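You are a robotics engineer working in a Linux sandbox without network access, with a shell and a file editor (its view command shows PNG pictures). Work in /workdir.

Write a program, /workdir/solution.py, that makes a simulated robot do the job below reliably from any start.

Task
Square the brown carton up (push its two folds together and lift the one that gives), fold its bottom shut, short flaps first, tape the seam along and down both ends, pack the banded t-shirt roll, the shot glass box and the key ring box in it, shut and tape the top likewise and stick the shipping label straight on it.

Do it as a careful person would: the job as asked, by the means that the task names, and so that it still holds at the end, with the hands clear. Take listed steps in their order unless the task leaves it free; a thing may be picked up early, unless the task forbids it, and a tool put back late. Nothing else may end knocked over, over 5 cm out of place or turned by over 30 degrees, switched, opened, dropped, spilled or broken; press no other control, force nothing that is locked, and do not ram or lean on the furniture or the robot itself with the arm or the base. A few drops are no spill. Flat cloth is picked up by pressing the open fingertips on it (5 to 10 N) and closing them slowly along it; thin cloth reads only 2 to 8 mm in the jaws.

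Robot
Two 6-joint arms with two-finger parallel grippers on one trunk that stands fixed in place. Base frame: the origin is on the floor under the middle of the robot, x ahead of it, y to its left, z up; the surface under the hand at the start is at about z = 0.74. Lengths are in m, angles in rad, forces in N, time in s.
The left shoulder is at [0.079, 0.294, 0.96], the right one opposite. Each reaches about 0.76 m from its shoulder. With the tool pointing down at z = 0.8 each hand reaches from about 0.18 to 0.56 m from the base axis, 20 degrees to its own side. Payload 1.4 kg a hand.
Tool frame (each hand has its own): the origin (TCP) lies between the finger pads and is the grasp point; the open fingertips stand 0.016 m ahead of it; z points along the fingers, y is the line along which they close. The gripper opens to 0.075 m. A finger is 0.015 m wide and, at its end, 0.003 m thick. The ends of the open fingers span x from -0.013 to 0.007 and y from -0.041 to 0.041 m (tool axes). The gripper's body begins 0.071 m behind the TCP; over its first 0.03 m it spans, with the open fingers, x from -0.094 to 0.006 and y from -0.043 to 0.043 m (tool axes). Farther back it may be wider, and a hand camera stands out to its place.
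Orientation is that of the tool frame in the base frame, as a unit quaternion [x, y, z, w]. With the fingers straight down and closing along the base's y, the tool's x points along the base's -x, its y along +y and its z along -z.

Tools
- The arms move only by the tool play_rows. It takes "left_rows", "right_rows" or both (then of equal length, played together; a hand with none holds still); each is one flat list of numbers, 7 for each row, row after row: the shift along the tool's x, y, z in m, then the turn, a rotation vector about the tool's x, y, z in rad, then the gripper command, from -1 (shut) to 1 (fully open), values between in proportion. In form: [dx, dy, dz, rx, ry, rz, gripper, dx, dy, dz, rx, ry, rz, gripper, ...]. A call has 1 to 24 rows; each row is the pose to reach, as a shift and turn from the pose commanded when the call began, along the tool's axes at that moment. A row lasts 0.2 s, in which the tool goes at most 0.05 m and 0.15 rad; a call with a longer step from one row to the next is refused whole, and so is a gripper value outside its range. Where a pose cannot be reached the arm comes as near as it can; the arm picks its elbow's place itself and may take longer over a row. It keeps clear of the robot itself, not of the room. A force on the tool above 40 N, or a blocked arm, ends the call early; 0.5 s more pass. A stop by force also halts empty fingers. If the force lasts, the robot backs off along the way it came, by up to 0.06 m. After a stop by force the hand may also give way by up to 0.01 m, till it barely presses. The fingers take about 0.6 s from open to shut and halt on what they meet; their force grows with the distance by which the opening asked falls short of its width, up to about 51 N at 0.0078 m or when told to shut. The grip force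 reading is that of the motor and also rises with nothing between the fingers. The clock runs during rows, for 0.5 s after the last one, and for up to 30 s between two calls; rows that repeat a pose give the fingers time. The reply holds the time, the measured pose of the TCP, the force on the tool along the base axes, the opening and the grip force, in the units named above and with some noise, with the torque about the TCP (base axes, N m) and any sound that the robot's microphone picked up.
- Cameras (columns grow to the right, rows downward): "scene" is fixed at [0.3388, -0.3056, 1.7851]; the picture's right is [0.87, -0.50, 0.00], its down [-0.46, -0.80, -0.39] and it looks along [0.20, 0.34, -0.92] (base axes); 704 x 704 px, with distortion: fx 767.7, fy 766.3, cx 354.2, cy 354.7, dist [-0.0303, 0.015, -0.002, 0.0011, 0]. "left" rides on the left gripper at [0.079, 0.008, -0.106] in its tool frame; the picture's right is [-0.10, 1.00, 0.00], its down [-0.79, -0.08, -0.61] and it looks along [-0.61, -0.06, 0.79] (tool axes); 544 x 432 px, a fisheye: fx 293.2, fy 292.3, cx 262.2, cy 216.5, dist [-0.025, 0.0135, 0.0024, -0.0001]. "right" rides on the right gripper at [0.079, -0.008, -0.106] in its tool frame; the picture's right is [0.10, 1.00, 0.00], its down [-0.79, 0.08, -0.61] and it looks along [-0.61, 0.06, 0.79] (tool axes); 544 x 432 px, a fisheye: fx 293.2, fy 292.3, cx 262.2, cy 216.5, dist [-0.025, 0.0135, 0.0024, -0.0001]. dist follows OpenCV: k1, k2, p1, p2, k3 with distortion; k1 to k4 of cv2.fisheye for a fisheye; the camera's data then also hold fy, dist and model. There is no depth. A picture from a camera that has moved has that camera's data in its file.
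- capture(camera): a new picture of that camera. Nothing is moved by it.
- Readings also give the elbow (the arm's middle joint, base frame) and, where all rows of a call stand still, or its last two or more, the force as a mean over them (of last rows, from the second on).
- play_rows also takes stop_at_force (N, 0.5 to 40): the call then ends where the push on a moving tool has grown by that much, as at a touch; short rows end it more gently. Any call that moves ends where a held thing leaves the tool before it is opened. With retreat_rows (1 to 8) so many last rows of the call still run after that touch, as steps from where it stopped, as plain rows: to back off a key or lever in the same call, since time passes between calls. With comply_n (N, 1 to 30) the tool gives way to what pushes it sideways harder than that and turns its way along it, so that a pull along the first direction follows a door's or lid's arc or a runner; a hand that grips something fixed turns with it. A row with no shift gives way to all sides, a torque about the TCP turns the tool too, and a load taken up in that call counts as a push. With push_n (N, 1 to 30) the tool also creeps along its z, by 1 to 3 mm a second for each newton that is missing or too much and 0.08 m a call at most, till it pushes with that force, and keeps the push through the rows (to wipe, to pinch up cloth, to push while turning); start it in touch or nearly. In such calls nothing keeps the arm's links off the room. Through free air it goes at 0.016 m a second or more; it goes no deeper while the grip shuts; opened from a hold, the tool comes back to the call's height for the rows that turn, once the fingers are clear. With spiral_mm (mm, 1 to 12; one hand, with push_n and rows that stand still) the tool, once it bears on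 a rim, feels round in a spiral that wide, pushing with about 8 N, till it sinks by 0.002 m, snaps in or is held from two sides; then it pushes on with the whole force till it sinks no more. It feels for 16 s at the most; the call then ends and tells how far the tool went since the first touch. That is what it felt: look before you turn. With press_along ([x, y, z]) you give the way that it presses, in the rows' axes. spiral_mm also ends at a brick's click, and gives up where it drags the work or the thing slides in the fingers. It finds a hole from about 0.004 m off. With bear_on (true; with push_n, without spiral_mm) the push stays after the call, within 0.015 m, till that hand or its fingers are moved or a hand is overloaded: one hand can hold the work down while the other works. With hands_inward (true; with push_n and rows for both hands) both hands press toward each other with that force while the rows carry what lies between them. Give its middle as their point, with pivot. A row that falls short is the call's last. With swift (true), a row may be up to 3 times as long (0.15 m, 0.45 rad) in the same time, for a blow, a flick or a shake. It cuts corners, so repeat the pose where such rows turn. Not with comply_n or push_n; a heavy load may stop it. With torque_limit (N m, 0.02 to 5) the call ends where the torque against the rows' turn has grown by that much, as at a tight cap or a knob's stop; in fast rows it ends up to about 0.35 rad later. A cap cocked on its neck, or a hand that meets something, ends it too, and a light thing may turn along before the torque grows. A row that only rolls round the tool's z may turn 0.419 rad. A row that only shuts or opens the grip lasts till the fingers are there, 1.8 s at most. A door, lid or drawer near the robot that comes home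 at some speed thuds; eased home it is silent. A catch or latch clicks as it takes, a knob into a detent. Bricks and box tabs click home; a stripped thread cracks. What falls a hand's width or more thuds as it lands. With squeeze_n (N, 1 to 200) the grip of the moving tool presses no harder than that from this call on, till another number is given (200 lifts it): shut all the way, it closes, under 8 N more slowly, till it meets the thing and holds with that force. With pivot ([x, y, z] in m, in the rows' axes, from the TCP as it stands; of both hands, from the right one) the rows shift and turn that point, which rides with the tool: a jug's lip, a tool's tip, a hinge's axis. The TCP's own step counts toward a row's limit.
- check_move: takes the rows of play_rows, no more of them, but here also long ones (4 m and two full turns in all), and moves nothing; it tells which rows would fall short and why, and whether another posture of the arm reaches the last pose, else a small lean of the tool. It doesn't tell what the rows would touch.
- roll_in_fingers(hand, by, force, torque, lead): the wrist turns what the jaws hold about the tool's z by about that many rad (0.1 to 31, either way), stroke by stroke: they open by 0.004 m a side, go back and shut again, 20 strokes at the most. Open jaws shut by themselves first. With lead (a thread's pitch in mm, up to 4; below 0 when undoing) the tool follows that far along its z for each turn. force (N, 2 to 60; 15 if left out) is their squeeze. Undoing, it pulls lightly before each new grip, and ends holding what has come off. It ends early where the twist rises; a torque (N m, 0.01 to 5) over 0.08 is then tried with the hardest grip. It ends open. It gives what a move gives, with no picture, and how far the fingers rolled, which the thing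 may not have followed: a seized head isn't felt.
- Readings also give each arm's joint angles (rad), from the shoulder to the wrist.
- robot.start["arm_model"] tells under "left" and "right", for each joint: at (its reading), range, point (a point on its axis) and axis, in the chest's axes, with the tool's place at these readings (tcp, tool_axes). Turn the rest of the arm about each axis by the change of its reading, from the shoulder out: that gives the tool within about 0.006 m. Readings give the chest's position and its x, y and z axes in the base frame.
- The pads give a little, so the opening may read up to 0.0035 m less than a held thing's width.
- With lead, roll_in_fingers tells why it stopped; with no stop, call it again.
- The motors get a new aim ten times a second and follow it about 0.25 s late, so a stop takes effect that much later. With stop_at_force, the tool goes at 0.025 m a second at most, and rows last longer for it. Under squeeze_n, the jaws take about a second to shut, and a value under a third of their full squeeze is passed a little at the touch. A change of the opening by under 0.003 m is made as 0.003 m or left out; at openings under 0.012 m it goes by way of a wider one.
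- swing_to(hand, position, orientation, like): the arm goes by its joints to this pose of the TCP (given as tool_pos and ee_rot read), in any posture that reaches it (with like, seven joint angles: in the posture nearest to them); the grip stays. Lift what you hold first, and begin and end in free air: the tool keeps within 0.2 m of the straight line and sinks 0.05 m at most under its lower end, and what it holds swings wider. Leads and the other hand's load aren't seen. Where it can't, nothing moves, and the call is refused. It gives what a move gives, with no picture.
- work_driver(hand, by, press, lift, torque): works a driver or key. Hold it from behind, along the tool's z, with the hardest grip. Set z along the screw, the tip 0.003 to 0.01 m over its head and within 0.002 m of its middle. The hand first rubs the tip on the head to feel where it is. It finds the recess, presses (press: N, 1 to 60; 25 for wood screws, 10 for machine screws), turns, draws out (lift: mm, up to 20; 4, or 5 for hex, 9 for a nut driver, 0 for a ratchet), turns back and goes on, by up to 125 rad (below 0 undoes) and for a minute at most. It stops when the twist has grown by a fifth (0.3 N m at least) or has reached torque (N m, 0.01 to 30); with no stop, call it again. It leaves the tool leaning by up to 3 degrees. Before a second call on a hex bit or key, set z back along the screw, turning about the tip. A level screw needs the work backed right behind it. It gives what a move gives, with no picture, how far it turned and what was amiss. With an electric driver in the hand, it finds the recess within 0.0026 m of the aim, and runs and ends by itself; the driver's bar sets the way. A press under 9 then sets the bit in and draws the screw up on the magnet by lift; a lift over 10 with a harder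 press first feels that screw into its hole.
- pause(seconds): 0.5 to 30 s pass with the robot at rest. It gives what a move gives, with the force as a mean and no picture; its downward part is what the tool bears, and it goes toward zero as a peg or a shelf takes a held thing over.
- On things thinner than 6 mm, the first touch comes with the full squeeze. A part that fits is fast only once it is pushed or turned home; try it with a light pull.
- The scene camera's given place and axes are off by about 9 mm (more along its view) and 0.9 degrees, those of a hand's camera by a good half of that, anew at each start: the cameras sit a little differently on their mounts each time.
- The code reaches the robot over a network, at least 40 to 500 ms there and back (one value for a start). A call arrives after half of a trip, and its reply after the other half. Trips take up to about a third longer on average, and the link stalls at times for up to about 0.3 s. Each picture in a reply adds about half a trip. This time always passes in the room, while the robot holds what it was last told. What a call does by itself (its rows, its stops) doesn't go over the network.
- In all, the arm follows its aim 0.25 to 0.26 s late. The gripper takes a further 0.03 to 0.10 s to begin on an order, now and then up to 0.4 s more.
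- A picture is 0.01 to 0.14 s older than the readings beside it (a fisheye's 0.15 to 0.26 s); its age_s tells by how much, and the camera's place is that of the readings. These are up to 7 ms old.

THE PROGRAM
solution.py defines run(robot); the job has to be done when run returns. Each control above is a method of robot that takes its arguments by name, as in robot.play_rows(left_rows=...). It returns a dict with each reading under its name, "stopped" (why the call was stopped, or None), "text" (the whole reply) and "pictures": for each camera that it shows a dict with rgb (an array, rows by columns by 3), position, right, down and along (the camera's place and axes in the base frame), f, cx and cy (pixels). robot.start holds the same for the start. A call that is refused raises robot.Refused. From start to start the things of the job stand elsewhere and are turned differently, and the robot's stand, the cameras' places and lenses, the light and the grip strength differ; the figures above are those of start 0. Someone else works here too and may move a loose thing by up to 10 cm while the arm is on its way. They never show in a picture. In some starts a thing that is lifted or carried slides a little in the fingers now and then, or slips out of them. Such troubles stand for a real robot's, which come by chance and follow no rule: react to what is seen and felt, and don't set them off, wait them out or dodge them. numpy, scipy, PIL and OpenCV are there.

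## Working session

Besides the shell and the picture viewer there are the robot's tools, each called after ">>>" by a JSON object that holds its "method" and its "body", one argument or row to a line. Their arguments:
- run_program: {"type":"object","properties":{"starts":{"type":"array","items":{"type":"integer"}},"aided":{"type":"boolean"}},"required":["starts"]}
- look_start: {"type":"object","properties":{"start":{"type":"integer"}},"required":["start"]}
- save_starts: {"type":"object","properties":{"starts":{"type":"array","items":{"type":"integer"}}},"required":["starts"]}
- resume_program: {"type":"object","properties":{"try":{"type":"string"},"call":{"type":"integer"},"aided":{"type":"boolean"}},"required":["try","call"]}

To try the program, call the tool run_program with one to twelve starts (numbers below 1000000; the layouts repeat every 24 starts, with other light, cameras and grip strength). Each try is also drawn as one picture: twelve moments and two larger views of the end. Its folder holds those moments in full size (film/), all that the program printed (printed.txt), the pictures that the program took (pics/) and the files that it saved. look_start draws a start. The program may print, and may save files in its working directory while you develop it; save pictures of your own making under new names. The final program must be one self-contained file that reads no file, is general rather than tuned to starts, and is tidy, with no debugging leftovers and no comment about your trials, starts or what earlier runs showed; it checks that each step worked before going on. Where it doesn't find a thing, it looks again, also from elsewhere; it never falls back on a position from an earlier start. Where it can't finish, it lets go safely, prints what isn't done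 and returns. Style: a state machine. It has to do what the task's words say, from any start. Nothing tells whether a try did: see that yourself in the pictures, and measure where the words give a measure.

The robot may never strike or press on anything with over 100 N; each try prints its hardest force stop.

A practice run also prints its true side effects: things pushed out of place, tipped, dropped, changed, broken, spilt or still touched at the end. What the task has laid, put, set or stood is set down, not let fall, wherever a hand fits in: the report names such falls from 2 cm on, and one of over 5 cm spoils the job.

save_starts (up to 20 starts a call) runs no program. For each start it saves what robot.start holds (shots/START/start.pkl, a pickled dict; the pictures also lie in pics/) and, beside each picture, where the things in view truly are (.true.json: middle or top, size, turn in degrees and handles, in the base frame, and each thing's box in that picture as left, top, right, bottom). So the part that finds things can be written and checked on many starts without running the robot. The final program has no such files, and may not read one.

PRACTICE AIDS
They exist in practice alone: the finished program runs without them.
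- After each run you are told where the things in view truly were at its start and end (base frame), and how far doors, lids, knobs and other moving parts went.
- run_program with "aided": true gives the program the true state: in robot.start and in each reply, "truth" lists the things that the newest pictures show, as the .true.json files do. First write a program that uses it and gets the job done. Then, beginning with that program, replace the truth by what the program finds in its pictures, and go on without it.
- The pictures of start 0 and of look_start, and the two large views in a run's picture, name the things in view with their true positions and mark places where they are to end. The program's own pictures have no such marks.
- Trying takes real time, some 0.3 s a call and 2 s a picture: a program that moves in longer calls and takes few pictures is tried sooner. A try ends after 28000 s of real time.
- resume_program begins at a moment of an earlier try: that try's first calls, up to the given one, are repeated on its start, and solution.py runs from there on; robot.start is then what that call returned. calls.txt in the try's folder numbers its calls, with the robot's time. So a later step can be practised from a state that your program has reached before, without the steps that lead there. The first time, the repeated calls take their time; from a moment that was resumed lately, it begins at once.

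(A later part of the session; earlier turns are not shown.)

```bash
cd /workdir; cat src/7_bench.py; cat dev/harness.py
```

```text
# ------------------------------------------------------------------------------------------------ looking and handling

Held = namedtuple("Held", "name grip home")


def aside_pose(arm, azimuth):
    """A hand drawn in near its shoulder, swung outward by the azimuth."""
    axes = rot(UP, arm.side * azimuth)
    return pose(arm.base + axes @ [0.24, 0, 0.04], axes @ axes_zx([0.3, 0, -1], -X))


def carried(name, grip):
    """The load of a thing that is held by the given grip."""
    back = inv(grip)
    if name == GUN:
        balls = np.column_stack([apply(back, GUN_BALLS[:, :3]), GUN_BALLS[:, 3]])
        return Load(balls, GUN_WEIGHT, apply(back, GUN_MIDDLE), apply(back, ROLLER))
    length, width, height = GOODS[name].size
    centres = apply(back, grid([(width - length) / 2, 0, (length - width) / 2], [0], [height / 2]))
    return Load(np.column_stack([centres, [0.03] * 3]), 1.0, centres[1])


def jaws_for(name):
    return 0.06 if name == GUN else GOODS[name].size[1] + 0.02


class Bench:
    """What is known of the things on the table, and the ways to find them, take them and put them down."""

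    def __init__(self, robot):
        self.rig = Rig(robot)
        self.eyes = Eyes(self.rig)
        self.arms = self.left, self.right = self.rig.arms
        self.carton, self.places, self.clutter, self.view = None, {}, np.zeros(MAP_SHAPE), None

    def room(self, *skip):
        skip += tuple(arm.held.name for arm in self.arms if arm.held)
        boxes = [b for name, T in self.places.items() if name not in skip for b in thing_boxes(name, T)]
        return Room(boxes + (self.carton.boxes() if self.carton and CARTON not in skip else []), self.clutter)

    def travel(self, arm, goal, width=None, margin=0.02):
        arm.travel(goal, self.room(), width, margin)

    def rest(self, arm, azimuth=0):
        if not near(arm.goal, aside_pose(arm, azimuth), 0.02, 8):
            self.travel(arm, aside_pose(arm, azimuth), margin=0.015)

    def clear_view(self, points, arms, allowed=0.03):
        """Swings those of the arms aside that hide the points from the scene camera."""
        for arm in arms:
            if self.eyes.hidden(points, arm) > allowed:
                self.rest(arm, min((0, 20, 40, 60, -15), key=lambda azimuth: 0.0002 * abs(azimuth)
                                   + max(self.eyes.hidden(points, arm, aside_pose(arm, azimuth)), allowed)))

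    def peer(self, arm, target):
        """A picture of a place from a hand's camera."""
        def eye(turn, pitch, distance):
            way = heading(arm.bearing(target) + turn)
            along = way * cos(pitch) - UP * sin(pitch)
            return [tip(target - distance * along, axes_zx(along, -way - UP) @ rot(Y, 18), CAMERA_IN_TOOL)]

        options = itertools.product((0, -25, 25), (40, 55, 70, 85, 100), (0.25, 0.3, 0.35))
        best = choose(arm, eye, options, replace(self.room(), other_arm=arm.other.shape()), hand_balls(WIDE_OPEN),
                      lambda turn, pitch, distance: 0.002 * (abs(turn) + abs(pitch - 80)))
        self.travel(arm, eye(*best)[0], WIDE_OPEN)
        return self.eyes.hand(arm)

    def views(self, points, arms):
        """Views of some points: from above, then with the arms swung right out, then from the hands' cameras."""
        if self.eyes.last.outside(points).mean() < 0.5:
            self.clear_view(points, arms)
            yield self.eyes.scene()
            for arm in arms:
                self.rest(arm, 60)
            yield self.eyes.scene()
        middle = points.mean(0)
        for arm in sorted(arms, key=lambda arm: -arm.side * middle[1]):
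            for shift in ((0, 0), (0.12, 0), (-0.08, 0), (0, 0.13), (0, -0.13)):
                with suppress(Trouble):
                    yield self.peer(arm, middle + [*shift, 0])
            self.rest(arm, 20)

    def search(self, what, finder, points, arms=None):
        for view in self.views(points, self.arms if arms is None else arms):
            found = finder(view)
            if found is not None:
                self.view = view
                return found
        raise Trouble(f"the {what} is not to be seen")

    def find(self, name, arms=None):
        """Finds a loose thing afresh, near where it was last seen."""
        was = self.places[name]
        points = np.vstack([box_points(b, 3) for b in thing_boxes(name, was)])
        self.places[name] = self.search(name, lambda view: find_thing(view, name, was), points, arms)
        return self.places[name]

    def find_carton(self, arms=None):
        guess = self.carton
        points = np.vstack([box_points(b, 3) for b in guess.boxes()])
        self.carton = self.search(CARTON, lambda view: find_carton(view, guess), points, arms)
        return self.carton

    def approach(self, name, arm, pose_for, width, arms=None):
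        """Brings a hand to the pose that `pose_for` gives for a thing's place, and makes sure that the thing is still there."""
        for _ in range(3):
            place = self.places[name]
            self.travel(arm, pose_for(place), width, 0.015)
            if still_there(self.eyes.hand(arm), name, place) or still_there(self.eyes.scene(), name, place):
                return place
            if near(self.find(name, arms), place, 0.005, 4):
                self.travel(arm, pose_for(place), width, 0.015)
                return place
        raise Trouble(f"the {name} does not stay in its place")

    def pick_up(self, name, arm, grip_for, arms=None):
        """Takes a thing from the table by the grip that `grip_for` gives for its place, and returns that grip."""
        width, squeeze = (HANDLE_WIDTH, 200) if name == GUN else (GOODS[name].size[1], GOODS[name].squeeze)
        place = self.approach(name, arm, lambda T: backed(T @ grip_for(T), 0.065), jaws_for(name), arms)
        grip = grip_for(place)
        arm.move(place @ grip, step=0.02)
        if arm.at[2, 3] - arm.goal[2, 3] > 0.012 or abs(arm.grip(0, squeeze) - width) > 0.006:
            raise Trouble(f"the {name} is not in the jaws")
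        arm.held, arm.load = Held(name, grip, place), carried(name, grip)
        arm.move(raised(place @ grip, 0.06), step=0.02)
        if arm.opening < width - 0.008:
            raise Trouble(f"the {name} has slipped out")
        return grip

    def set_down(self, arm, place):
        name, T = arm.held.name, place @ arm.held.grip
        self.travel(arm, raised(T, 0.05))
        arm.move(raised(T, 0.003), step=0.015)
        arm.load = Load()
        arm.move(raised(T, -0.002), hold=1)
        arm.grip(jaws_for(name))
        arm.held, self.places[name] = None, place
        arm.move(backed(T, 0.065))

    def draw_clear(self, arm):
        """After a setback: lets go of a flap, and draws the hand off whatever it touches."""
        if arm.held and arm.opening < 0.01:
            name, grip, home = arm.held
            self.places[name], arm.held = level(*(arm.at @ inv(grip))[:2, 3], home[2, 3], yaw_of(home)), None
        arm.move(arm.at, ORIGIN)
        if arm.held:
            ways = [moved(arm.at, [0, arm.side * aside, 0.03]) for aside in (0.02, 0)]
        else:
            arm.load = Load()
            arm.grip(max(arm.opening, 0.02))
            ways = [raised(backed(arm.at, back), up) for back, up in ((0.045, 0.015), (0.02, 0.035), (0, 0.04), (0.04, 0))]
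        ways = [T for T in ways if arm.reach(T) > 0.03]
        if ways:
            arm.move(ways[0], step=0.015)

    def let_go(self):
        """Draws both hands clear and sets down what they hold."""
        for arm in self.arms:
            with suppress(Trouble):
                self.draw_clear(arm)
        for arm in self.arms:
            if arm.held:
                with suppress(Trouble):
                    self.rest(arm.other)
                with suppress(Trouble):
                    self.set_down(arm, arm.held.home)

    def free_spot(self, name, spots, liked, arm, grips, room):
        """The place for a thing, of the spots (x, y, yaw), that is clear and near the liked one, and where the hand can
        take it by each kind of grip; `grips` lists for each kind the grips that would do."""
        outline = np.vstack([box_points(b, 4) for b in thing_boxes(name, pose())])
        places = np.array([level(x, y, liked[2, 3], yaw) for x, y, yaw in spots])
        points = outline @ np.swapaxes(places[:, :3, :3], 1, 2) + places[:, None, :3, 3]
        clear = np.minimum(room.distances(points).min((1, 2)), points[..., 0].min(1) - TABLE_EDGE + 0.015)
        cost = 12 * np.maximum(0.025 - clear, 0) + 0.06 * self.eyes.last.outside(points).any(1)
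        cost += np.linalg.norm(spots[:, :2] - liked[:2, 3], axis=1) + 0.0005 * np.abs(wrapped(spots[:, 2] - yaw_of(liked)))
        best = np.argsort(cost)[:1500]
        best = best[clear[best] > 0.003]
        if not len(best):
            raise Trouble(f"there is no room for the {name}")
        tool = hand_balls(jaws_for(name))
        eases = np.min([np.max([ease(arm, places[best, None] @ [grip, raised(grip, 0.06), backed(grip, 0.065)], room, tool)
                                for grip in kind], 0) for kind in grips], 0)
        k = np.argmin(cost[best] + 3 * np.maximum(0.2 - eases, 0))
        note("spot", name, spots[best[k]], round(clear[best[k]], 3), round(eases[k], 2))
        return places[best[k]]




# =============================== DEV HARNESS ===============================
import json, time, pickle, base64, os, sys, traceback
np.set_printoptions(precision=3, suppress=True, linewidth=220)
RESUME, DRY, STOP_AT, USE_TRUTH, CHECKS = None, False, None, set(), True
_log = None
def note(*a):
    global _log
    if DRY: return print("   ", *a)
    _log = _log or open("log.txt", "a")
    print(*[round(x, 4) if isinstance(x, float) else x for x in a], file=_log, flush=True)
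class Counted:
    def __init__(self, robot, n=0):
        self._r = robot; self.n = n; self.start = robot.start; self.Refused = robot.Refused; self.truth = {}; self.truth_list = []
    def __getattr__(self, k):
        f = getattr(self._r, k)
        def call(**kw):
            self.n += 1
            out = f(**kw)
            if k == "capture":
                self.truth_list = out.get("truth") or []
                self.truth = {t["name"].replace("brown carton ", ""): t for t in self.truth_list}
            elif not DRY:
                for l in out["text"].split("\n"):
                    if l and not l.startswith(("time", "left_", "right_", "chest", "left joints", "right joints", "stops so far")): note("   >> #%d" % self.n, l[:130])
                with open("moves.txt", "a") as m:
                    for h in ("left", "right"):
                        if h + "_rows" in kw:
                            A = getattr(JOB, h); T = A.true_pose(pose(out[h + "_tool_pos"], Rotation.from_quat(out[h + "_ee_rot"]).as_matrix()))
                            print("#%d" % self.n, JOB.state, where().split(":")[0], h[0], len(kw[h + "_rows"]) // 7, "at", (1000 * T[:3, 3]).round().astype(int), "F", np.round(out[h + "_force"]).astype(int), "q", np.round(out[h + "_joint angles"], 2), "gap", out[h + "_finger_gap"], file=m)
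            return out
        return call
TRUE_NAME = {"t-shirt roll": "banded t-shirt roll", "shot glass box": "shot glass box", "key ring box": "key ring box", GUN: "red tape gun", LABEL: "shipping label"}
WALLS = ("left", "back", "right", "front")
def true_carton(T, guess=None):
    w = [T[n]["now"] for n in ("left wall", "right wall") if n in T] + [180 - T[n]["now"] for n in ("back wall",) if n in T]
    if not w and guess is None: return None
    def fit(shear):
        c = Carton(np.eye(4), shear); a, b = [], []
        for k, n in enumerate(WALLS):
            p = c.hinge(k)[:3, 3]
            for name, q, key in ((n + " top flap", p, "pivot"), (n + " bottom flap", p * [1, 1, -1], "pivot"), ("brown carton" if k == 3 else n + " wall", p * [1, 1, 0], "centre")):
                if name in T: a.append(q); b.append(T[name][key])
        a, b = np.array(a), np.array(b)
        if len(a) < 3 or np.linalg.svd(a - a.mean(0))[1][1] < 0.02: return None
        R = Rotation.align_vectors(b - b.mean(0), a - a.mean(0))[0].as_matrix()
        return pose(b.mean(0) - R @ a.mean(0), R)
    if not w and not guess.standing: return None
    shear = w[0] - 90 if w else 0.0
    K = fit(shear)
    if K is None: return None
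    c = Carton(K, shear, *[tuple(T.get("%s %s flap" % (n, e), {}).get("now", np.nan) for n in WALLS) for e in ("top", "bottom")])
    if guess is None: return c.reversed()
    half = lambda c: Carton(c.frame @ pose(axes=rot(UP, 180)), c.shear, c.flaps[2:] + c.flaps[:2], c.under[2:] + c.under[:2])
    c = min((c, half(c), c.reversed(), half(c.reversed())), key=lambda c: apart(c.frame, guess.frame)[1])
    fill = lambda a, b: tuple(float(y if np.isnan(x) else x) for x, y in zip(a, b))
    return replace(c, flaps=fill(c.flaps, guess.flaps), under=fill(c.under, guess.under))
def tidy_carton(c):
    if c is None: return None
    F = c.frame
    if c.standing: return c.at(level(*F[:3, 3], yaw_of(F)))
    return lying(*F[:2, 3], yaw_of(F), c.shear)
def true_thing(T, name, was=None):
    t = T.get(TRUE_NAME[name])
    if t is None: return None
    if name == GUN: return level(*t["handles"][0][:2], GUN_HEIGHT, t["yaw"])
    if name == LABEL: return level(*t["centre"][:2], LABEL_HEIGHT, t["yaw"] + 90)
    yaw = t["yaw"] if was is None else yaw_of(was) + wrapped(t["yaw"] - yaw_of(was), 180)
    return level(*t["centre"][:2], TABLE, yaw)
def true_gun(T, nominal):
    t = T.get("red tape gun")
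    if not t: return None
    h, c = np.array(t["handles"][0]), np.array(t["centre"])
    R = Rotation.align_vectors([unit(c - h)], [unit(nominal[:3, :3] @ [0.0935, 0.0175, 0])])[0].as_matrix()
    return pose(h, R @ nominal[:3, :3])
def show_carton(c):
    return "None" if c is None else "c %s yaw %.1f up %.2f shear %.0f flaps %s" % (c.frame[:3, 3], yaw_of(c.frame), c.frame[2, 2], c.shear, np.round(c.flaps))
def show_pose(T): return "None" if T is None else "%s yaw %.1f" % (T[:3, 3], yaw_of(T))
def versus(a, b):
    if isinstance(a, Carton): return "%s shear %.0f flaps %s" % (versus(a.frame, b.frame), a.shear - b.shear, np.round(np.subtract(a.flaps, b.flaps)))
    return "%s %.1f" % ((1000 * (a - b)[:3, 3]).round(1), wrapped(yaw_of(a) - yaw_of(b), 180))
def plain(x): return ("carton", x.frame, x.shear, x.flaps, x.under) if isinstance(x, Carton) else x
def record(kind, view, *args):
    if DRY: return
    with open("views.pkl", "ab") as f:
        pickle.dump(dict(kind=kind, n=view.n, camera=view.name, state=JOB.state, done=JOB.steps_done, truth=view.truth_list, blockers=view.blockers,
                         correction=inv(view.given) @ view.pose, args=[plain(a) for a in args], at={a.name: a.at for a in JOB.arms}, read={a.name: a.read for a in JOB.arms},
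                         opening={a.name: a.opening for a in JOB.arms}, held={a.name: a.held and tuple(a.held) for a in JOB.arms}, places=JOB.places, carton=plain(JOB.carton)), f)
def _tag(view, name):
    r = JOB.rig.robot; view.truth, view.truth_list, view.n, view.name = r.truth, r.truth_list, r.n, name
    record("view", view); return view
_scene, _wrist = Eyes.scene, Eyes.hand
Eyes.scene = lambda self: _tag(_scene(self), "scene")
Eyes.hand = lambda self, arm: _tag(_wrist(self, arm), arm.name)
_still = still_there
def still_there(view, name, place):
    record("still_there", view, name, place)
    spot, likeness = LOOKS[name].fit(view, (*place[:2, 3], yaw_of(place)), 0.4)
    note("  #%d %s still_there" % (view.n, view.name), name, round(likeness, 2), None if spot is None else ((spot - [*place[:2, 3], yaw_of(place)]) * [1000, 1000, 1]).round(1))
    return DRY or _still(view, name, place)
_real = {n: globals().get(n) for n in ("find_flat", "find_carton", "find_thing", "gun_grip", "label_error")}
def _both(key, name, view, args, true, show):
    record(name, view, *args)
    found, t0 = None, time.process_time()
    if _real[name] and key not in USE_TRUTH: found = _real[name](view, *args)
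    head = ["  #%d %s %s" % (view.n, view.name, name), *[a for a in args if isinstance(a, str)]]
    if key in USE_TRUTH:
        if not DRY: note(*head, "true:", show(true))
        return true
    note(*head, show(found), *(["| off", versus(found, true)] if true is not None and found is not None and not DRY else []), "(%.1fs)" % (time.process_time() - t0))
    return found
def find_flat(view, *a): return _both("flat", "find_flat", view, a, tidy_carton(true_carton(view.truth)), show_carton)
def find_carton(view, guess, *a): return _both("carton", "find_carton", view, (guess, *a), tidy_carton(true_carton(view.truth, guess)), show_carton)
def find_thing(view, name, was=None, *a): return _both("thing", "find_thing", view, (name, was, *a), true_thing(view.truth, name, was), show_pose)
def gun_grip(view, tool):
    record("gun_grip", view, tool)
    g = TAPE_GRIP if DRY else _real["gun_grip"](view, tool)
    note("  #%d gun_grip: roller off" % view.n, (1000 * (apply(TAPE_GRIP @ inv(g), ROLLER) - ROLLER)).round(1))
    return g
def label_error(view, frame):
    record("label_error", view, frame)
    return (None if JOB.state == "label" else np.eye(4)) if DRY else _real["label_error"](view, frame)
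_seam = seam_taped
def seam_taped(view, carton): return 1.0 if DRY else _seam(view, carton)
def check(tag, S=None):
    if DRY or not CHECKS: return
    view = JOB.eyes.scene(); record("check", view, tag, JOB.carton)
    T = view.truth
    if not T: return note("  check", tag, "#%d" % view.n)
    c = true_carton(T, JOB.carton); extra = ""
    if S is not None and c is not None and JOB.left.held:
        G = true_gun(T, JOB.left.at @ inv(JOB.left.held.grip))
        if G is not None: extra = "true roller %s" % np.round(1000 * apply(inv(raised(c.frame, HALF_HIGH)) @ G, ROLLER))
    note("  check", tag, "#%d" % view.n, show_carton(c), extra)
def where():
    f, out = sys._getframe(), []
    while f and f.f_code.co_name != JOB.state: out.append(f.f_code.co_name); f = f.f_back
    return "%s:%s" % (f and f.f_lineno, "<".join(n for n in out[2:] if n not in ("go", "move", "play", "_play_dbg", "_ideal", "dry_check"))[-40:])
_play = Rig.play
def _play_dbg(self, paths, pushes=None, **o):
    for h, p in paths.items():
        r = h.reach(np.array(p))
        if r.min() < 0.02: note("!!REACH", JOB.state, where(), h.name, round(r.min(), 2), h.solve(p[int(np.argmin(r))])[0], p[int(np.argmin(r))][:3, 3])
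    if DRY: dry_check(self, paths)
    return _play(self, paths, pushes, **o)
Rig.play = _play_dbg
class Stop(Exception): pass
def snapshot(job):
    d = {k: plain(v) for k, v in vars(job).items() if k not in ("rig", "eyes", "view", "setbacks", "arms", "left", "right")}
    d["clutter"] = job.clutter.astype(np.float16)
    arms = [dict({k: v for k, v in vars(a).items() if k not in ("rig", "other")}, load=tuple(a.load), held=a.held and tuple(a.held)) for a in job.arms]
    v = job.eyes.last
    cam = v and dict(position=v.given[:3, 3], right=v.given[:3, 0], down=v.given[:3, 1], along=v.given[:3, 2], f=v.focal[0], fy=v.focal[1], cx=v.centre[0], cy=v.centre[1], dist=list(v.lens), shape=v.rgb.shape)
    return dict(n=job.rig.robot.n, job=d, arms=arms, last={k: v for k, v in job.rig.last.items() if k not in ("pictures", "truth", "arm_model")}, cam=cam, numbers=job.eyes.calibration.numbers)
def restore(job, d):
    for k, v in d["job"].items(): setattr(job, k, Carton(*v[1:]) if isinstance(v, tuple) and v and isinstance(v[0], str) and v[0] == "carton" else v)
    job.clutter = job.clutter.astype(float); job.rig.robot.n = d["n"]; job.eyes.calibration = Calibration(d["numbers"])
    for a, v in zip(job.arms, d["arms"]): vars(a).update(v, load=Load(*v["load"]), held=v["held"] and Held(*v["held"]))
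    if d["cam"]: job.eyes.last = job.eyes.calibration.correct(View(dict(d["cam"], rgb=np.zeros(d["cam"]["shape"]))))
_step = Job.step
def _step_dbg(self):
    n = self.rig.robot.n
    if not DRY: pickle.dump(snapshot(self), open("ck_%04d_%s.pkl" % (n, self.state), "wb"))
    if STOP_AT and (self.state, self.steps_done) == STOP_AT or self.state == STOP_AT: raise Stop()
    note("== %s #%d t=%.0f" % (self.state, n, self.rig.last["time"]))
    try: _step(self)
    except Trouble as t:
        note("** TROUBLE", self.state, "#%d" % self.rig.robot.n, str(t)[:200], ["%s:%d" % (f.name, f.lineno) for f in traceback.extract_tb(sys.exc_info()[2])][2:5]); self.troubles = getattr(self, "troubles", 0) + 1
        if self.troubles > MAX_TROUBLES: check("trouble"); raise Stop()
        raise
Job.step = _step_dbg
MAX_TROUBLES = 99
def run(robot):
    global JOB
    counted = Counted(robot)
    if RESUME:
        d = pickle.loads(base64.b64decode(RESUME)); counted.start = d["last"]
    JOB = Job(counted)
    if RESUME: restore(JOB, d)
    try: JOB.run()
    except Stop: pass
    except Exception: note(traceback.format_exc()); raise
    note("== END", JOB.state, "#%d t=%.0f" % (counted.n, JOB.rig.last["time"]))

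def at_state(name):
    global restore
    r = restore
    def restore(job, d): r(job, d); job.state = name
```

```bash
cd /workdir; cat src/5_eyes_carton.py src/3_things.py; cat tmp/s1.py; cat dev/dryrun
```

```text
# ------------------------------------------------------------------------------------------------- seeing the carton

FOLDINGS = ((0, 0, 0, 0), (48, 0, 48, 0), (87, 42, 87, 0), (87, 50, 87, 50), (90, 90, 90, 90))


def boards(carton):
    """The four flaps at the worked end, the four at the other and the four walls, each as a corner and two sides."""
    ends, found = (carton, carton.reversed()), []
    for end, k in itertools.product(ends, range(4)):
        found.append((end.flap(k), 0.105 if k in LONG_FLAPS else 0.073, FLAP))
    for k in range(4):
        found.append((carton.hinge(k), *((0.105, -0.102) if k in LONG_FLAPS else (0.075, -0.094))))
    return np.array([(T[:3, 3] - half * T[:3, 0], 2 * half * T[:3, 0], height * T[:3, 2]) for T, half, height in found])


def edge_points(shapes):
    """Points along the boards' edges and the steps between them, by board, edge (crease, free edge, both sides) and point."""
    corner, u, v = np.moveaxis(shapes, 1, 0)
    starts, sides = np.stack([corner, corner + v, corner, corner + u], 1), np.stack([u, u, v, v], 1)
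    points = starts[:, :, None] + sides[:, :, None] * ((np.arange(8) + 0.5) / 8)[:, None]
    return points, np.broadcast_to(sides[:, :, None] / 8, points.shape)


def first_hit(eye, points, shapes):
    """Where the rays to the points first meet one of the boards, as a share of their length."""
    corner, u, v = np.moveaxis(shapes, 1, 0)
    local = np.linalg.inv(np.stack([u, v, np.cross(u, v)], -1))
    start, rays = np.einsum("bij,bj->bi", local, eye - corner), np.einsum("bij,nj->nbi", local, points - eye)
    share = -start[:, 2] / (rays[..., 2] + 1e-12)
    inside = (np.abs(start[:, :2] + share[..., None] * rays[..., :2] - 0.5) < 0.51).all(-1)
    return np.where(inside & (share > 0), share, np.inf).min(1)


def seam_taped(view, carton):
    """The share of the seam, as far as it is in sight, that shows amber between the two long flaps."""
    points = apply(carton.frame, grid(np.linspace(-0.098, 0.098, 25), (-0.045, -0.01, 0.01, 0.045), [HALF_HIGH])).reshape(-1, 4, 3)
    brown, shown = view.sample(view.brown, points), view.shows(points).all(1)
    return float(np.mean((brown[:, 1:3].min(1) - brown[:, ::3].max(1) > 0.25)[shown])) if shown.sum() > 8 else 0.0


def card_map(view, carton):
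    """For each pixel, how much it looks like card in the open: browner than the table around and not much darker."""
    ring = apply(level(*carton.frame[:2, 3], TABLE, 0), [0.22 * heading(a) for a in range(0, 360, 10)])
    ring = ring[view.shows(ring)] if view.shows(ring).any() else ring
    light, brown = view.tones[..., 0] - np.percentile(view.sample(view.tones, ring)[:, 0], 60), view.brown - np.median(view.sample(view.brown, ring))
    return np.clip(np.minimum((light + 1.3) / 0.3, (brown - 0.1) / 0.25), 0, 1).astype(np.float32)


def misfit(view, carton, card):
    """A cost for the area where the picture has no card though a flap should show, or has it though the floor should."""
    if not carton.standing:
        return 0.0
    patches = [(carton.flap(k) @ pose([0, -0.002, FLAP / 2], rot(X, 90)), 0.065, 0.03, 1) for k in range(4)]
    patches.append((level(*carton.frame[:2, 3], TABLE + 0.012, yaw_of(carton.frame)), 0.085, 0.055, 0))
    shapes, area = boards(carton), 0.0
    for T, half_length, half_width, wanted in patches:
        points = apply(T, grid(np.linspace(-half_length, half_length, 7), np.linspace(-half_width, half_width, 5), [0]))
        shown = (first_hit(view.eye, points, shapes) > 0.998) & view.shows(points)
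        area += max(unit(view.eye - T[:3, 3]) @ T[:3, 2], 0) * 0.011 * np.mean(shown * np.abs(wanted - view.sample(card, points)))
    return 30 * area


class Sketch:
    """The edges that a carton would show in a view, and how the picture changes across each of them."""

    OFFSETS = np.linspace(-0.016, 0.016, 33)

    def __init__(self, view, carton):
        self.view, self.carton, shapes = view, carton, boards(carton)
        points, steps = edge_points(shapes)
        marked, cut, faint = np.zeros((3, *points.shape[:3]), bool)
        marked[:8, 1:], cut[:8, 1] = True, True
        faint[:8, 2:], faint[4:8], faint[:4, 1] = True, carton.standing, np.array(carton.flaps)[:, None] > 89
        normals, lengthwise = (np.repeat(unit(v), 32, 0) for v in (np.cross(shapes[:, 1], shapes[:, 2]), shapes[:, 2]))
        points, steps = points.reshape(-1, 3), steps.reshape(-1, 3)
        if carton.standing:
            shapes = np.vstack([shapes, [(shapes[6, 0] * [1, 1, 0] + TABLE * UP, shapes[6, 1], shapes[4, 0] + shapes[4, 1] - shapes[6, 0])]])
        rays = unit(points - view.eye)
        across = np.cross(steps, rays) + 1e-9
        free = [np.isinf(first_hit(view.eye, points + side * 0.004 * unit(across), shapes)) for side in (1, -1)]
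        in_front = (1 - first_hit(view.eye, points, shapes)) * np.linalg.norm(points - view.eye, axis=1) < 0.003
        self.used = used = np.flatnonzero(in_front & (marked.ravel() | free[0] | free[1]) & view.shows(points))
        self.rim, self.cut = (free[0] != free[1])[used], (cut.ravel() & ((lengthwise * rays).sum(1) < -0.5))[used]
        self.needed = self.rim | ~faint.ravel()[used]
        self.across, self.steps = unit(across[used]) * np.where(free[0][used], 1, -1)[:, None], steps[used]
        thickness = (self.rim & ~self.cut) * BOARD / 2 * np.abs((self.across * normals[used]).sum(1))
        self.points, lengths = points[used] + self.across * thickness[:, None], np.linalg.norm(across[used], axis=1)
        # Edges that fall on the same line in the picture share its worth.
        gaps = (rays[used] - rays[used, None]) * np.linalg.norm(self.points - view.eye, axis=1)[:, None, None]
        aside = (gaps * self.across[:, None]).sum(-1)
        lengthways = np.sqrt(np.maximum((gaps ** 2).sum(-1) - aside ** 2, 0))
        overlap = np.clip((lengths + lengths[:, None]) / 2 - lengthways, 0, np.minimum(lengths, lengths[:, None]))
        self.lengths = lengths ** 2 / (overlap * np.clip(2 - np.abs(aside) / 0.003, 0, 1) * (self.across @ self.across.T) ** 2).sum(1)

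    def strengths(self, offsets):
        """For each point and offset across its edge, how clear an edge shows there, from 0 to 1. The outline parts brown
        from grey, a cut edge shows its dark flutes, and any other edge is a step in brightness."""
        def tones_at(shift):
            points = self.points[:, None] + (offsets + shift)[:, None] * self.across[:, None]
            return np.moveaxis(self.view.sample(self.view.tones, points + np.linspace(-0.4, 0.4, 6)[:, None, None, None] * self.steps[:, None]).mean(0), -1, 0)

        (light_in, red_in, yellow_in), (light_out, red_out, yellow_out) = tones_at(-0.0015), tones_at(0.0015)
        fall, step = yellow_in - yellow_out + (red_in - red_out) / 2, np.abs(light_in - light_out)
        beside = np.array([tones_at(-0.0035)[0], tones_at(0.0035)[0]])
        flutes = 0.75 * beside.min(0) + 0.25 * beside.max(0) - tones_at(0)[0]
        strength = np.maximum(np.where(self.rim[:, None], fall / 0.22, step / 0.2), 0)
        strength = np.where(self.cut[:, None], np.maximum(0.4 * strength, flutes / 0.12), strength)
        return strength ** 2 / (1 + strength ** 2)

    def support(self):
        """The length of the edges that the picture bears out, less a cost for those that should show and do not, and the
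        share of these that do."""
        needed = self.lengths * self.needed
        if needed.sum() < 0.3:
            return -1.0, 0.0
        clear = self.strengths(np.array([-0.0015, 0, 0.0015])).max(1)
        return np.where(self.needed, clear - 0.4, np.maximum(clear - 0.4, 0)) @ self.lengths, clear @ needed / needed.sum()

    def placed_best(self, reach, turn):
        """The carton shifted and turned, within the limits, to where its outline best parts brown from grey."""
        F, rim = self.carton.frame, np.flatnonzero(self.rim)[::2]
        shifts = np.arange(-reach, reach + 0.001, 0.01)
        spots, brown = grid(F[0, 3] + shifts, F[1, 3] + shifts, np.arange(-turn, turn + 1, 6)), self.view.brown
        inner, outer = (self.view.sample(brown, placed(self.points[rim] + side * self.across[rim] - F[:3, 3] * [1, 1, 0], spots)) for side in (-0.008, 0.008))
        x, y, yaw = spots[np.argmax(np.clip(inner - outer, -0.2, 0.6) @ self.lengths[rim] - 0.1 * np.linalg.norm(spots[:, :2] - F[:2, 3], axis=1))]
        return self.carton.at(pose([x, y, F[2, 3]], rot(UP, yaw) @ F[:3, :3]))

    def fitted(self, blur):
        """The carton changed a little, so that its edges fall on those in the picture that are within about `blur`."""
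        carton, F = self.carton, self.carton.frame
        shut, stiff = min(carton.flaps) >= 90, carton.shear > 85 or min(carton.under) >= 90
        spread = np.array([0.02, 0.02, 10, 0.5 if shut or stiff else 10, *[5 if carton.standing and not shut else 0.3] * 4])

        def changed(dx, dy, turn, shear, *flaps):
            spot = F[0, 3] + dx, F[1, 3] + dy, yaw_of(F) + turn
            frame = level(*spot[:2], F[2, 3], spot[2]) if carton.standing else lying(*spot, carton.shear + shear).frame
            return Carton(frame, min(carton.shear + shear, FLAT_SHEAR + 1), tuple(np.clip(np.add(carton.flaps, flaps), -30, 91).tolist()), carton.under)

        shapes = [edge_points(boards(changed(*change)))[0].reshape(-1, 3)[self.used] for change in np.vstack([np.zeros(8), -0.02 * np.diag(spread)])]
        slopes = np.column_stack([((shapes[0] - shape) * self.across).sum(1) / 0.02 for shape in shapes[1:]])
        strengths, change = self.strengths(self.OFFSETS) ** 2, np.zeros(8)
        for width in np.geomspace(blur, 0.0012, 12):
            pull = strengths * np.exp(-0.5 * ((self.OFFSETS - (slopes @ change)[:, None]) / width) ** 2)
            weights = self.lengths * pull.sum(1) / (pull.sum(1) + 0.4) / 0.02 / width ** 2
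            targets = pull @ self.OFFSETS / (pull.sum(1) + 1e-9)
            change = np.linalg.solve(slopes.T * weights @ slopes + 3 * np.eye(8), slopes.T @ (weights * targets))
        return changed(*change * spread)


def match_carton(view, guess, reach, turn):
    """Fits a carton to a view. Returns how well it matches, the share of its edges that show, and the carton."""
    sketch = Sketch(view, guess)
    if sketch.lengths[sketch.rim].sum() < 0.25:
        return -1.0, 0.0, guess
    carton = Sketch(view, sketch.placed_best(reach, turn)).fitted(0.007)
    card = card_map(view, carton)

    def worth(k, angle):
        folded = carton.folded(k, angle)
        return Sketch(view, folded).support()[0] - misfit(view, folded, card) + 0.03 * np.exp(-((angle - guess.flaps[k]) / 20) ** 2)

    for blur in (0.004, 0.002):
        if min(guess.flaps) > 75 and seam_taped(view, carton) > 0.5:
            carton = replace(carton, flaps=(90.0,) * 4)
        elif carton.standing:
            for k in LONG_FLAPS + SHORT_FLAPS:
                over = max(carton.flaps[i] for i in LONG_FLAPS) * (k in SHORT_FLAPS)
                angles = [84 + over / 15] if over > 20 else [carton.flaps[k], *range(-9, 91, 3)]
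                carton = carton.folded(k, max(angles, key=lambda angle: worth(k, angle)))
        carton = Sketch(view, carton).fitted(blur)
    score, share = Sketch(view, carton).support()
    return score - misfit(view, carton, card), share, carton


def find_carton(view, guess):
    """The carton: about as it is guessed to be, else farther off, else in any other way that it may have come to rest."""
    x, y, yaw = *guess.frame[:2, 3], yaw_of(guess.frame)
    ends = [c.at(level(x, y, TABLE + (HALF_HIGH if min(c.under) > 75 else 0.125), yaw)) for c in (guess, guess.reversed())
            if min(c.under) > 75 or max(c.under) < 20]
    on_side = [lying(x, y, yaw, shear) for shear in (FLAT_SHEAR, 73, 60, 46, 32, 17, 2, -13) if max(guess.flaps + guess.under) < 20]
    likely, matches = [guess] if guess.standing else on_side, []
    refolded = [replace(guess, flaps=flaps) for flaps in FOLDINGS if guess.standing]
    for shapes, reach, turn, enough in ((likely, 0.04, 18, 0.7), (likely, 0.15, 42, 0.68), (refolded, 0.15, 42, 0.58), (ends + on_side, 0.15, 90, 0.58)):
        matches += [match_carton(view, shape, reach, turn) for shape in shapes]
        _, share, carton = max(matches, key=lambda match: match[0])
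        if share > enough:
            return carton
    return None


# ------------------------------------------------------------------------------------------------------------ things

HALF_LONG, HALF_WIDE, HALF_HIGH, FLAP, BOARD = 0.1067, 0.0767, 0.053, 0.074, 0.0035
SHORT_FLAPS, LONG_FLAPS = (0, 2), (1, 3)
FLAT_SHEAR = 88.0


@dataclass(frozen=True)
class Carton:
    """The carton. Its frame has x along the seam and z out of the end that is being worked on.

    The sides are numbered from +x round by +y. `flaps` and `under` tell how far the flaps at this end and at the other
    are folded in; `shear` is how far the walls are from square."""
    frame: np.ndarray
    shear: float = 0.0
    flaps: tuple = (0.0, 0.0, 0.0, 0.0)
    under: tuple = (0.0, 0.0, 0.0, 0.0)

    @property
    def standing(self):
        return self.frame[2, 2] > 0.7

    def hinge(self, k):
        """The frame of a flap's crease: x along it, y inward, z up the wall."""
        across = np.array([sin(self.shear), cos(self.shear), 0.0])
        sign = 1 if k < 2 else -1
        if k in LONG_FLAPS:
            inside, axes = sign * (HALF_WIDE - BOARD / 2) * across + 0.051 * UP, axes_zy(UP, -sign * Y)
        else:
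            inside, axes = sign * (HALF_LONG - BOARD / 2) * X + 0.047 * UP, axes_zx(UP, sign * across)
        return self.frame @ pose(inside - BOARD / 2 * axes[:, 1], axes)

    def flap(self, k, angle=None):
        return self.hinge(k) @ pose(axes=rot(X, -(self.flaps[k] if angle is None else angle)))

    def folded(self, k, angle):
        return replace(self, flaps=tuple(float(angle) if i == k else a for i, a in enumerate(self.flaps)))

    def at(self, frame):
        return replace(self, frame=frame)

    def reversed(self):
        """The same carton, with the other end as the one that is being worked on."""
        order = (0, 3, 2, 1)
        return Carton(self.frame @ pose(axes=rot(X, 180)), -self.shear, tuple(self.under[k] for k in order),
                      tuple(self.flaps[k] for k in order))

    def boxes(self, skip=None):
        """Its shape as obstacles, which may leave one flap out."""
        half = np.array([HALF_LONG + HALF_WIDE * abs(sin(self.shear)), HALF_WIDE * cos(self.shear)]) + 0.003
        shapes = [box(self.frame, [*-half, -HALF_HIGH - FLAP * cos(min(self.under))], [*half, HALF_HIGH])]
        for k in range(4):
            n = 0.105 if k in LONG_FLAPS else 0.074
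            if k != skip:
                shapes.append(box(self.flap(k), [-n, -0.002, 0], [n, 0.002, FLAP]))
        return shapes


def lying(x, y, yaw, shear):
    """The carton on a long wall, with the end that is being worked on to the left of the seam's direction."""
    axes = rot(UP, yaw) @ np.column_stack([X, -UP, Y])
    return Carton(pose([x, y, TABLE + BOARD + (HALF_WIDE - BOARD / 2) * cos(shear)], axes), shear)


Good = namedtuple("Good", "size hand grip_height squeeze side lean")
GOODS = {"t-shirt roll": Good((0.15, 0.054, 0.04), "left", 0.026, 15, 0.036, 20),
         "shot glass box": Good((0.088, 0.045, 0.045), "right", 0.032, 15, 0.028, 10),
         "key ring box": Good((0.09, 0.05, 0.026), "right", 0.024, 15, 0.028, 6)}
CARTON, GUN, LABEL = "carton", "tape gun", "label"

# The gun's frame is in the middle of its handle, with x toward the head and z up while it lies on its side.
GUN_HEIGHT, GUN_WEIGHT, HANDLE_WIDTH, ROLLER_RADIUS = TABLE + 0.029, 3.8, 0.022, 0.0125
ROLLER, ROLL_TOP, GUN_MIDDLE = np.array([[0.234, -0.033, 0.0], [0.127, 0.027, 0.024], [0.115, 0.01, 0.0]])
TAPE_GRIP = pose([0.045, 0, -0.004], axes_zx(-UP, X))
GUN_BALLS = np.array([[-0.045, 0, 0, 0.02], [-0.015, 0, 0, 0.02], [0.015, 0, 0, 0.02], [0.05, 0, 0, 0.02], [0.127, 0.027, 0, 0.058],
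                      [0.1, -0.01, -0.018, 0.014], [0.19, -0.015, 0, 0.026], [0.234, -0.033, 0.014, 0.0135],
                      [0.234, -0.033, -0.014, 0.0135]])

# The label's frame is in its middle, with x away from the end that overhangs the feeder.
LABEL_HEIGHT, LABEL_LENGTH, LABEL_WIDTH = TABLE + 0.075, 0.114, 0.076
HEIGHTS = {GUN: GUN_HEIGHT, LABEL: LABEL_HEIGHT}


def thing_boxes(name, T):
    """The shape of a loose thing, or of the label with its feeder, at a pose."""
    if name == GUN:
        return [box(T, [-0.06, -0.012, -0.029], [0.06, 0.012, 0.016]), box(T, [0.06, -0.03, -0.029], [0.185, 0.082, 0.029]),
                box(T, [0.18, -0.047, -0.029], [0.248, 0.02, 0.029])]
    if name == LABEL:
        return [box(T, [-0.033, -0.06, -0.075], [0.085, 0.06, 0]), box(T, [-0.057, -0.038, -0.002], [0, 0.038, 0])]
    length, width, height = GOODS[name].size
    return [box(T, [-length / 2, -width / 2, 0], [length / 2, width / 2, height])]


exec(open('/workdir/dev/lib.py').read())
def find_shut(view, guess, report):
    carton = Sketch(view, guess).placed_best(0.02, 6) if PB else guess
    for blur in (0.008, 0.004, 0.002):
        carton = replace(Sketch(view, carton).fitted(blur), flaps=guess.flaps)
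    card = card_map(view, carton)
    def worth(c): return Sketch(view, c).support()[0] - misfit(view, c, card)
    base=worth(carton); ups=[max((worth(carton.folded(k,a))-base,a) for a in range(30,61,3)) for k in LONG_FLAPS]
    sk=Sketch(view,carton)
    return carton, sk.support()[1], (sk.lengths*sk.needed).sum(), ups
for d in rundirs(86,87):
    R=records(d); after=False
    for r in R:
        if r['kind']=='check' and r['args'][0]=='shut': after=True; continue
        neg=r['kind']=='find_carton' and r['state']=='close' and r['args'][0].flaps[1]>89
        if r['kind']=='find_carton' and (after or neg):
            after=False; g=replace(r['args'][0],shear=0.0); v=view_of(r); t=tidy_carton(true_carton(r['T'],g))
            if t is None or abs(t.frame[2,3]-g.frame[2,3])>0.02: continue
            out=[]
            for PB in (0,1):
                c,share,length,ups=find_shut(v,g,0); out.append('%s sh %.2f len %.2f up %5.2f %5.2f'%(versus(c.frame,t.frame),share,length,ups[0][0],ups[1][0]))
            print(d[-10:],r['n'],'NEG' if neg else '   ','guess',versus(g.frame,t.frame),'|',out[0],'|',out[1] if out[1][:14]!=out[0][:14] else '')
#!/usr/bin/env python3
# dryrun start... : runs the dev build against a robot that goes where it is told
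import sys,json,pickle,glob,time
src="".join(open(f).read() for f in sorted(glob.glob('/workdir/src/*.py')))+open('/workdir/dev/harness.py').read()
open('/workdir/tmp/dry.py','w').write(src)
exec(compile(src,'/workdir/tmp/dry.py','exec')); DRY=True; MAX_TROUBLES=0
for a in sys.argv[1:]:
    if '=' in a: exec(a)
QUIET=globals().get('QUIET',True)
def note(*a):
    if not QUIET or str(a[0]).startswith(('!!','**','== END','Trace',*globals().get('SHOW',()))): print('   ',*a)
HANDS=('left','right')
class Fake:
    Refused=KeyError
    def __init__(s,n):
        s.start=pickle.load(open(f'/workdir/shots/{n}/start.pkl','rb')); s.state=dict(s.start); s.truth=[]; s.t=0
        for c in ('left','right','scene'): s.truth+=json.load(open(f'/workdir/shots/{n}/pics/000_{c}.true.json'))['things']
        s.T={h:pose(s.start[h+'_tool_pos'],Rotation.from_quat(s.start[h+'_ee_rot']).as_matrix()) for h in HANDS}
    def play_rows(s,**kw):
        for h in HANDS:
            if h+'_rows' in kw:
                r=np.reshape(kw[h+'_rows'],(-1,7)); s.T[h]=T=s.T[h]@pose(r[-1,:3],Rotation.from_rotvec(r[-1,3:6]).as_matrix())
                gap=(r[-1,6]+1)*0.0375
                if gap==0:
                    f=sys._getframe()
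                    while f and f.f_code.co_name!='pick_up': f=f.f_back
                    gap=f.f_locals['width'] if f else s.state[h+'_finger_gap'] if getattr(JOB,h).held else 0.0025
                s.state={**s.state,h+'_tool_pos':T[:3,3],h+'_ee_rot':Rotation.from_matrix(T[:3,:3]).as_quat(),h+'_finger_gap':gap}
        s.t+=0.2*len(r)+0.7
        return {**s.state,'text':'heard: rip rip','stopped':None,'time':s.t}
    def capture(s,camera): return {**s.state,'pictures':s.start['pictures'],'truth':s.truth,'time':s.t}
def dry_check(rig,paths):
    n=len(next(iter(paths.values()))); P={h:np.array(paths.get(h,[h.goal]*n)) for h in rig.arms}
    B={h:h.balls(h.solve(P[h])[0],h.tool) for h in rig.arms}; L,R=B.values()
    D=(np.linalg.norm(L[0][:,:,None]-R[0][:,None],axis=-1)-L[1][:,None]-R[1]); d=D.min()
    if d<-0.004: note('!!ARMS',JOB.state,where(),round(d,3),[int(i) for i in np.unravel_index(D.argmin(),D.shape)])
    if JOB.carton is None: return
    for h in paths:
        for name,T in JOB.places.items():
            c=min((box_distance(B[h][0],b)-B[h][1]).min() for b in thing_boxes(name,T))
            g=sys._getframe(); mine=set()
            while g:
                if g.f_code.co_name in('pick_up','set_down'): mine.add(g.f_locals['name'])
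                g=g.f_back
            if c<0.0 and name not in mine and not (h.held and h.held.name==name) and not (name==LABEL and JOB.state=='label'): note('!!HIT',JOB.state,where(),h.name,name,round(c,3))
        c=(Room([],JOB.clutter).distances(B[h][0])[...,0]-B[h][1]).min()
        if c<-0.002: note('!!CLUTTER',JOB.state,where(),h.name,round(c,3))
_p2=Rig.play
def _ideal(self,paths,pushes=None,**o):
    _p2(self,paths,pushes,**o)
    for a in paths:
        G=a.goal; f=sys._getframe()
        while f and f.f_code.co_name!='tape': f=f.f_back
        if f and 'along' not in f.f_locals: f=None
        if f and a.held and 'hold' in f.f_locals and f.f_locals['s']>0.118: G=raised(G,-0.006)
        if f and a.held and a.push@f.f_locals['along']>3.9 and 'wall' not in f.f_locals: G=moved(G,-0.011*f.f_locals['along'])
        if f and a.held and a.push[2]<-3.9 and 'top' not in f.f_locals: G=raised(G,0.0065)
        if f and a.held and 2.4<a.push@f.f_locals['along']<2.6 and f.f_locals['z']>0.006: G=moved(G,0.018*f.f_locals['along'])
        if JOB.state=='prise' and a.name=='right' and G[2,3]>0.79: G=raised(G,-0.01)
        T=Links(a.side).forward(a.solve(G)[0])[0]
        self.robot._r.state=self.last={**self.last,a.name+'_tool_pos':T[:3,3],a.name+'_ee_rot':Rotation.from_matrix(T[:3,:3]).as_quat()}
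Rig.play=_ideal
def _cal(self):
    for arm in self.arms: self.rest(arm,55)
    for arm in self.arms:
        for T in Links(arm.side).forward(CALIBRATION_POSTURES)[0]: self.travel(arm,T,0.0,0.015)
        self.rest(arm,55)
    dice=np.random.default_rng(SEED); self.eyes.calibration=Calibration(np.concatenate([np.zeros(6),*[np.r_[np.zeros(6),ERR*np.clip(dice.normal(size=9),-1.6,1.6)] for _ in 'lr']]))
    for arm in self.arms: arm.adopt(self.eyes.calibration.links[arm.side])
    return 'survey'
Job.calibrate=_cal; ERR=globals().get('ERR',1.0); USE_TRUTH={"flat","carton","thing","gun","label"}
def find_carton(view,guess,*a): return guess
_ft=find_thing
def find_thing(view,name,was=None,*a):
    if was is not None: return None if name==LABEL and JOB.right.opening<0.01 and JOB.state=='label' and sys._getframe(1).f_code.co_name=='label' else was
    T=MAPS[SEED][1][name] if SEED in MAPS else _ft(view,name)
    if T is None: T=_real['find_thing'](view,name)
    return level(0.56,0.31,GUN_HEIGHT,0) if T is None and name==GUN else T
MAPS=pickle.load(open('/workdir/tmp/maps.pkl','rb'))
def clutter_map(views,boxes):
    cells=grid(*[c+MAP_CELL*np.arange(n) for c,n in zip(MAP_CORNER,MAP_SHAPE)]); o=OFFSET
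    x,y=(cells-o).T
    bad=((x>0.445)&(y<-0.29))|((y>0.48)&(x>0.28)&(x<0.52))|((x>0.735)&(y<0.25))
    if SEED in MAPS: bad=(MAPS[SEED][0].ravel()==0)&(cells[:,0]>0.22)&~((cells[:,0]<0.425+o[0])&(cells[:,1]<-0.25))
    return cv2.distanceTransform((~bad).reshape(MAP_SHAPE).astype(np.uint8),cv2.DIST_L2,5)*MAP_CELL
for a in sys.argv[1:]:
    if '=' in a: continue
    SEED=int(a); f=Fake(int(a)); w=np.array([t['centre'][:2] for t in f.truth if t['name']=='silicone wrap'] or [[0.472,-0.315]])
    OFFSET=np.array([w[:,0].min()-0.472,w[:,1].max()+0.315]); t0=time.time(); print('start',a,OFFSET)
    try: run(f)
    except Exception: pass
    print('    cpu %.0f'%(time.time()-t0))
```

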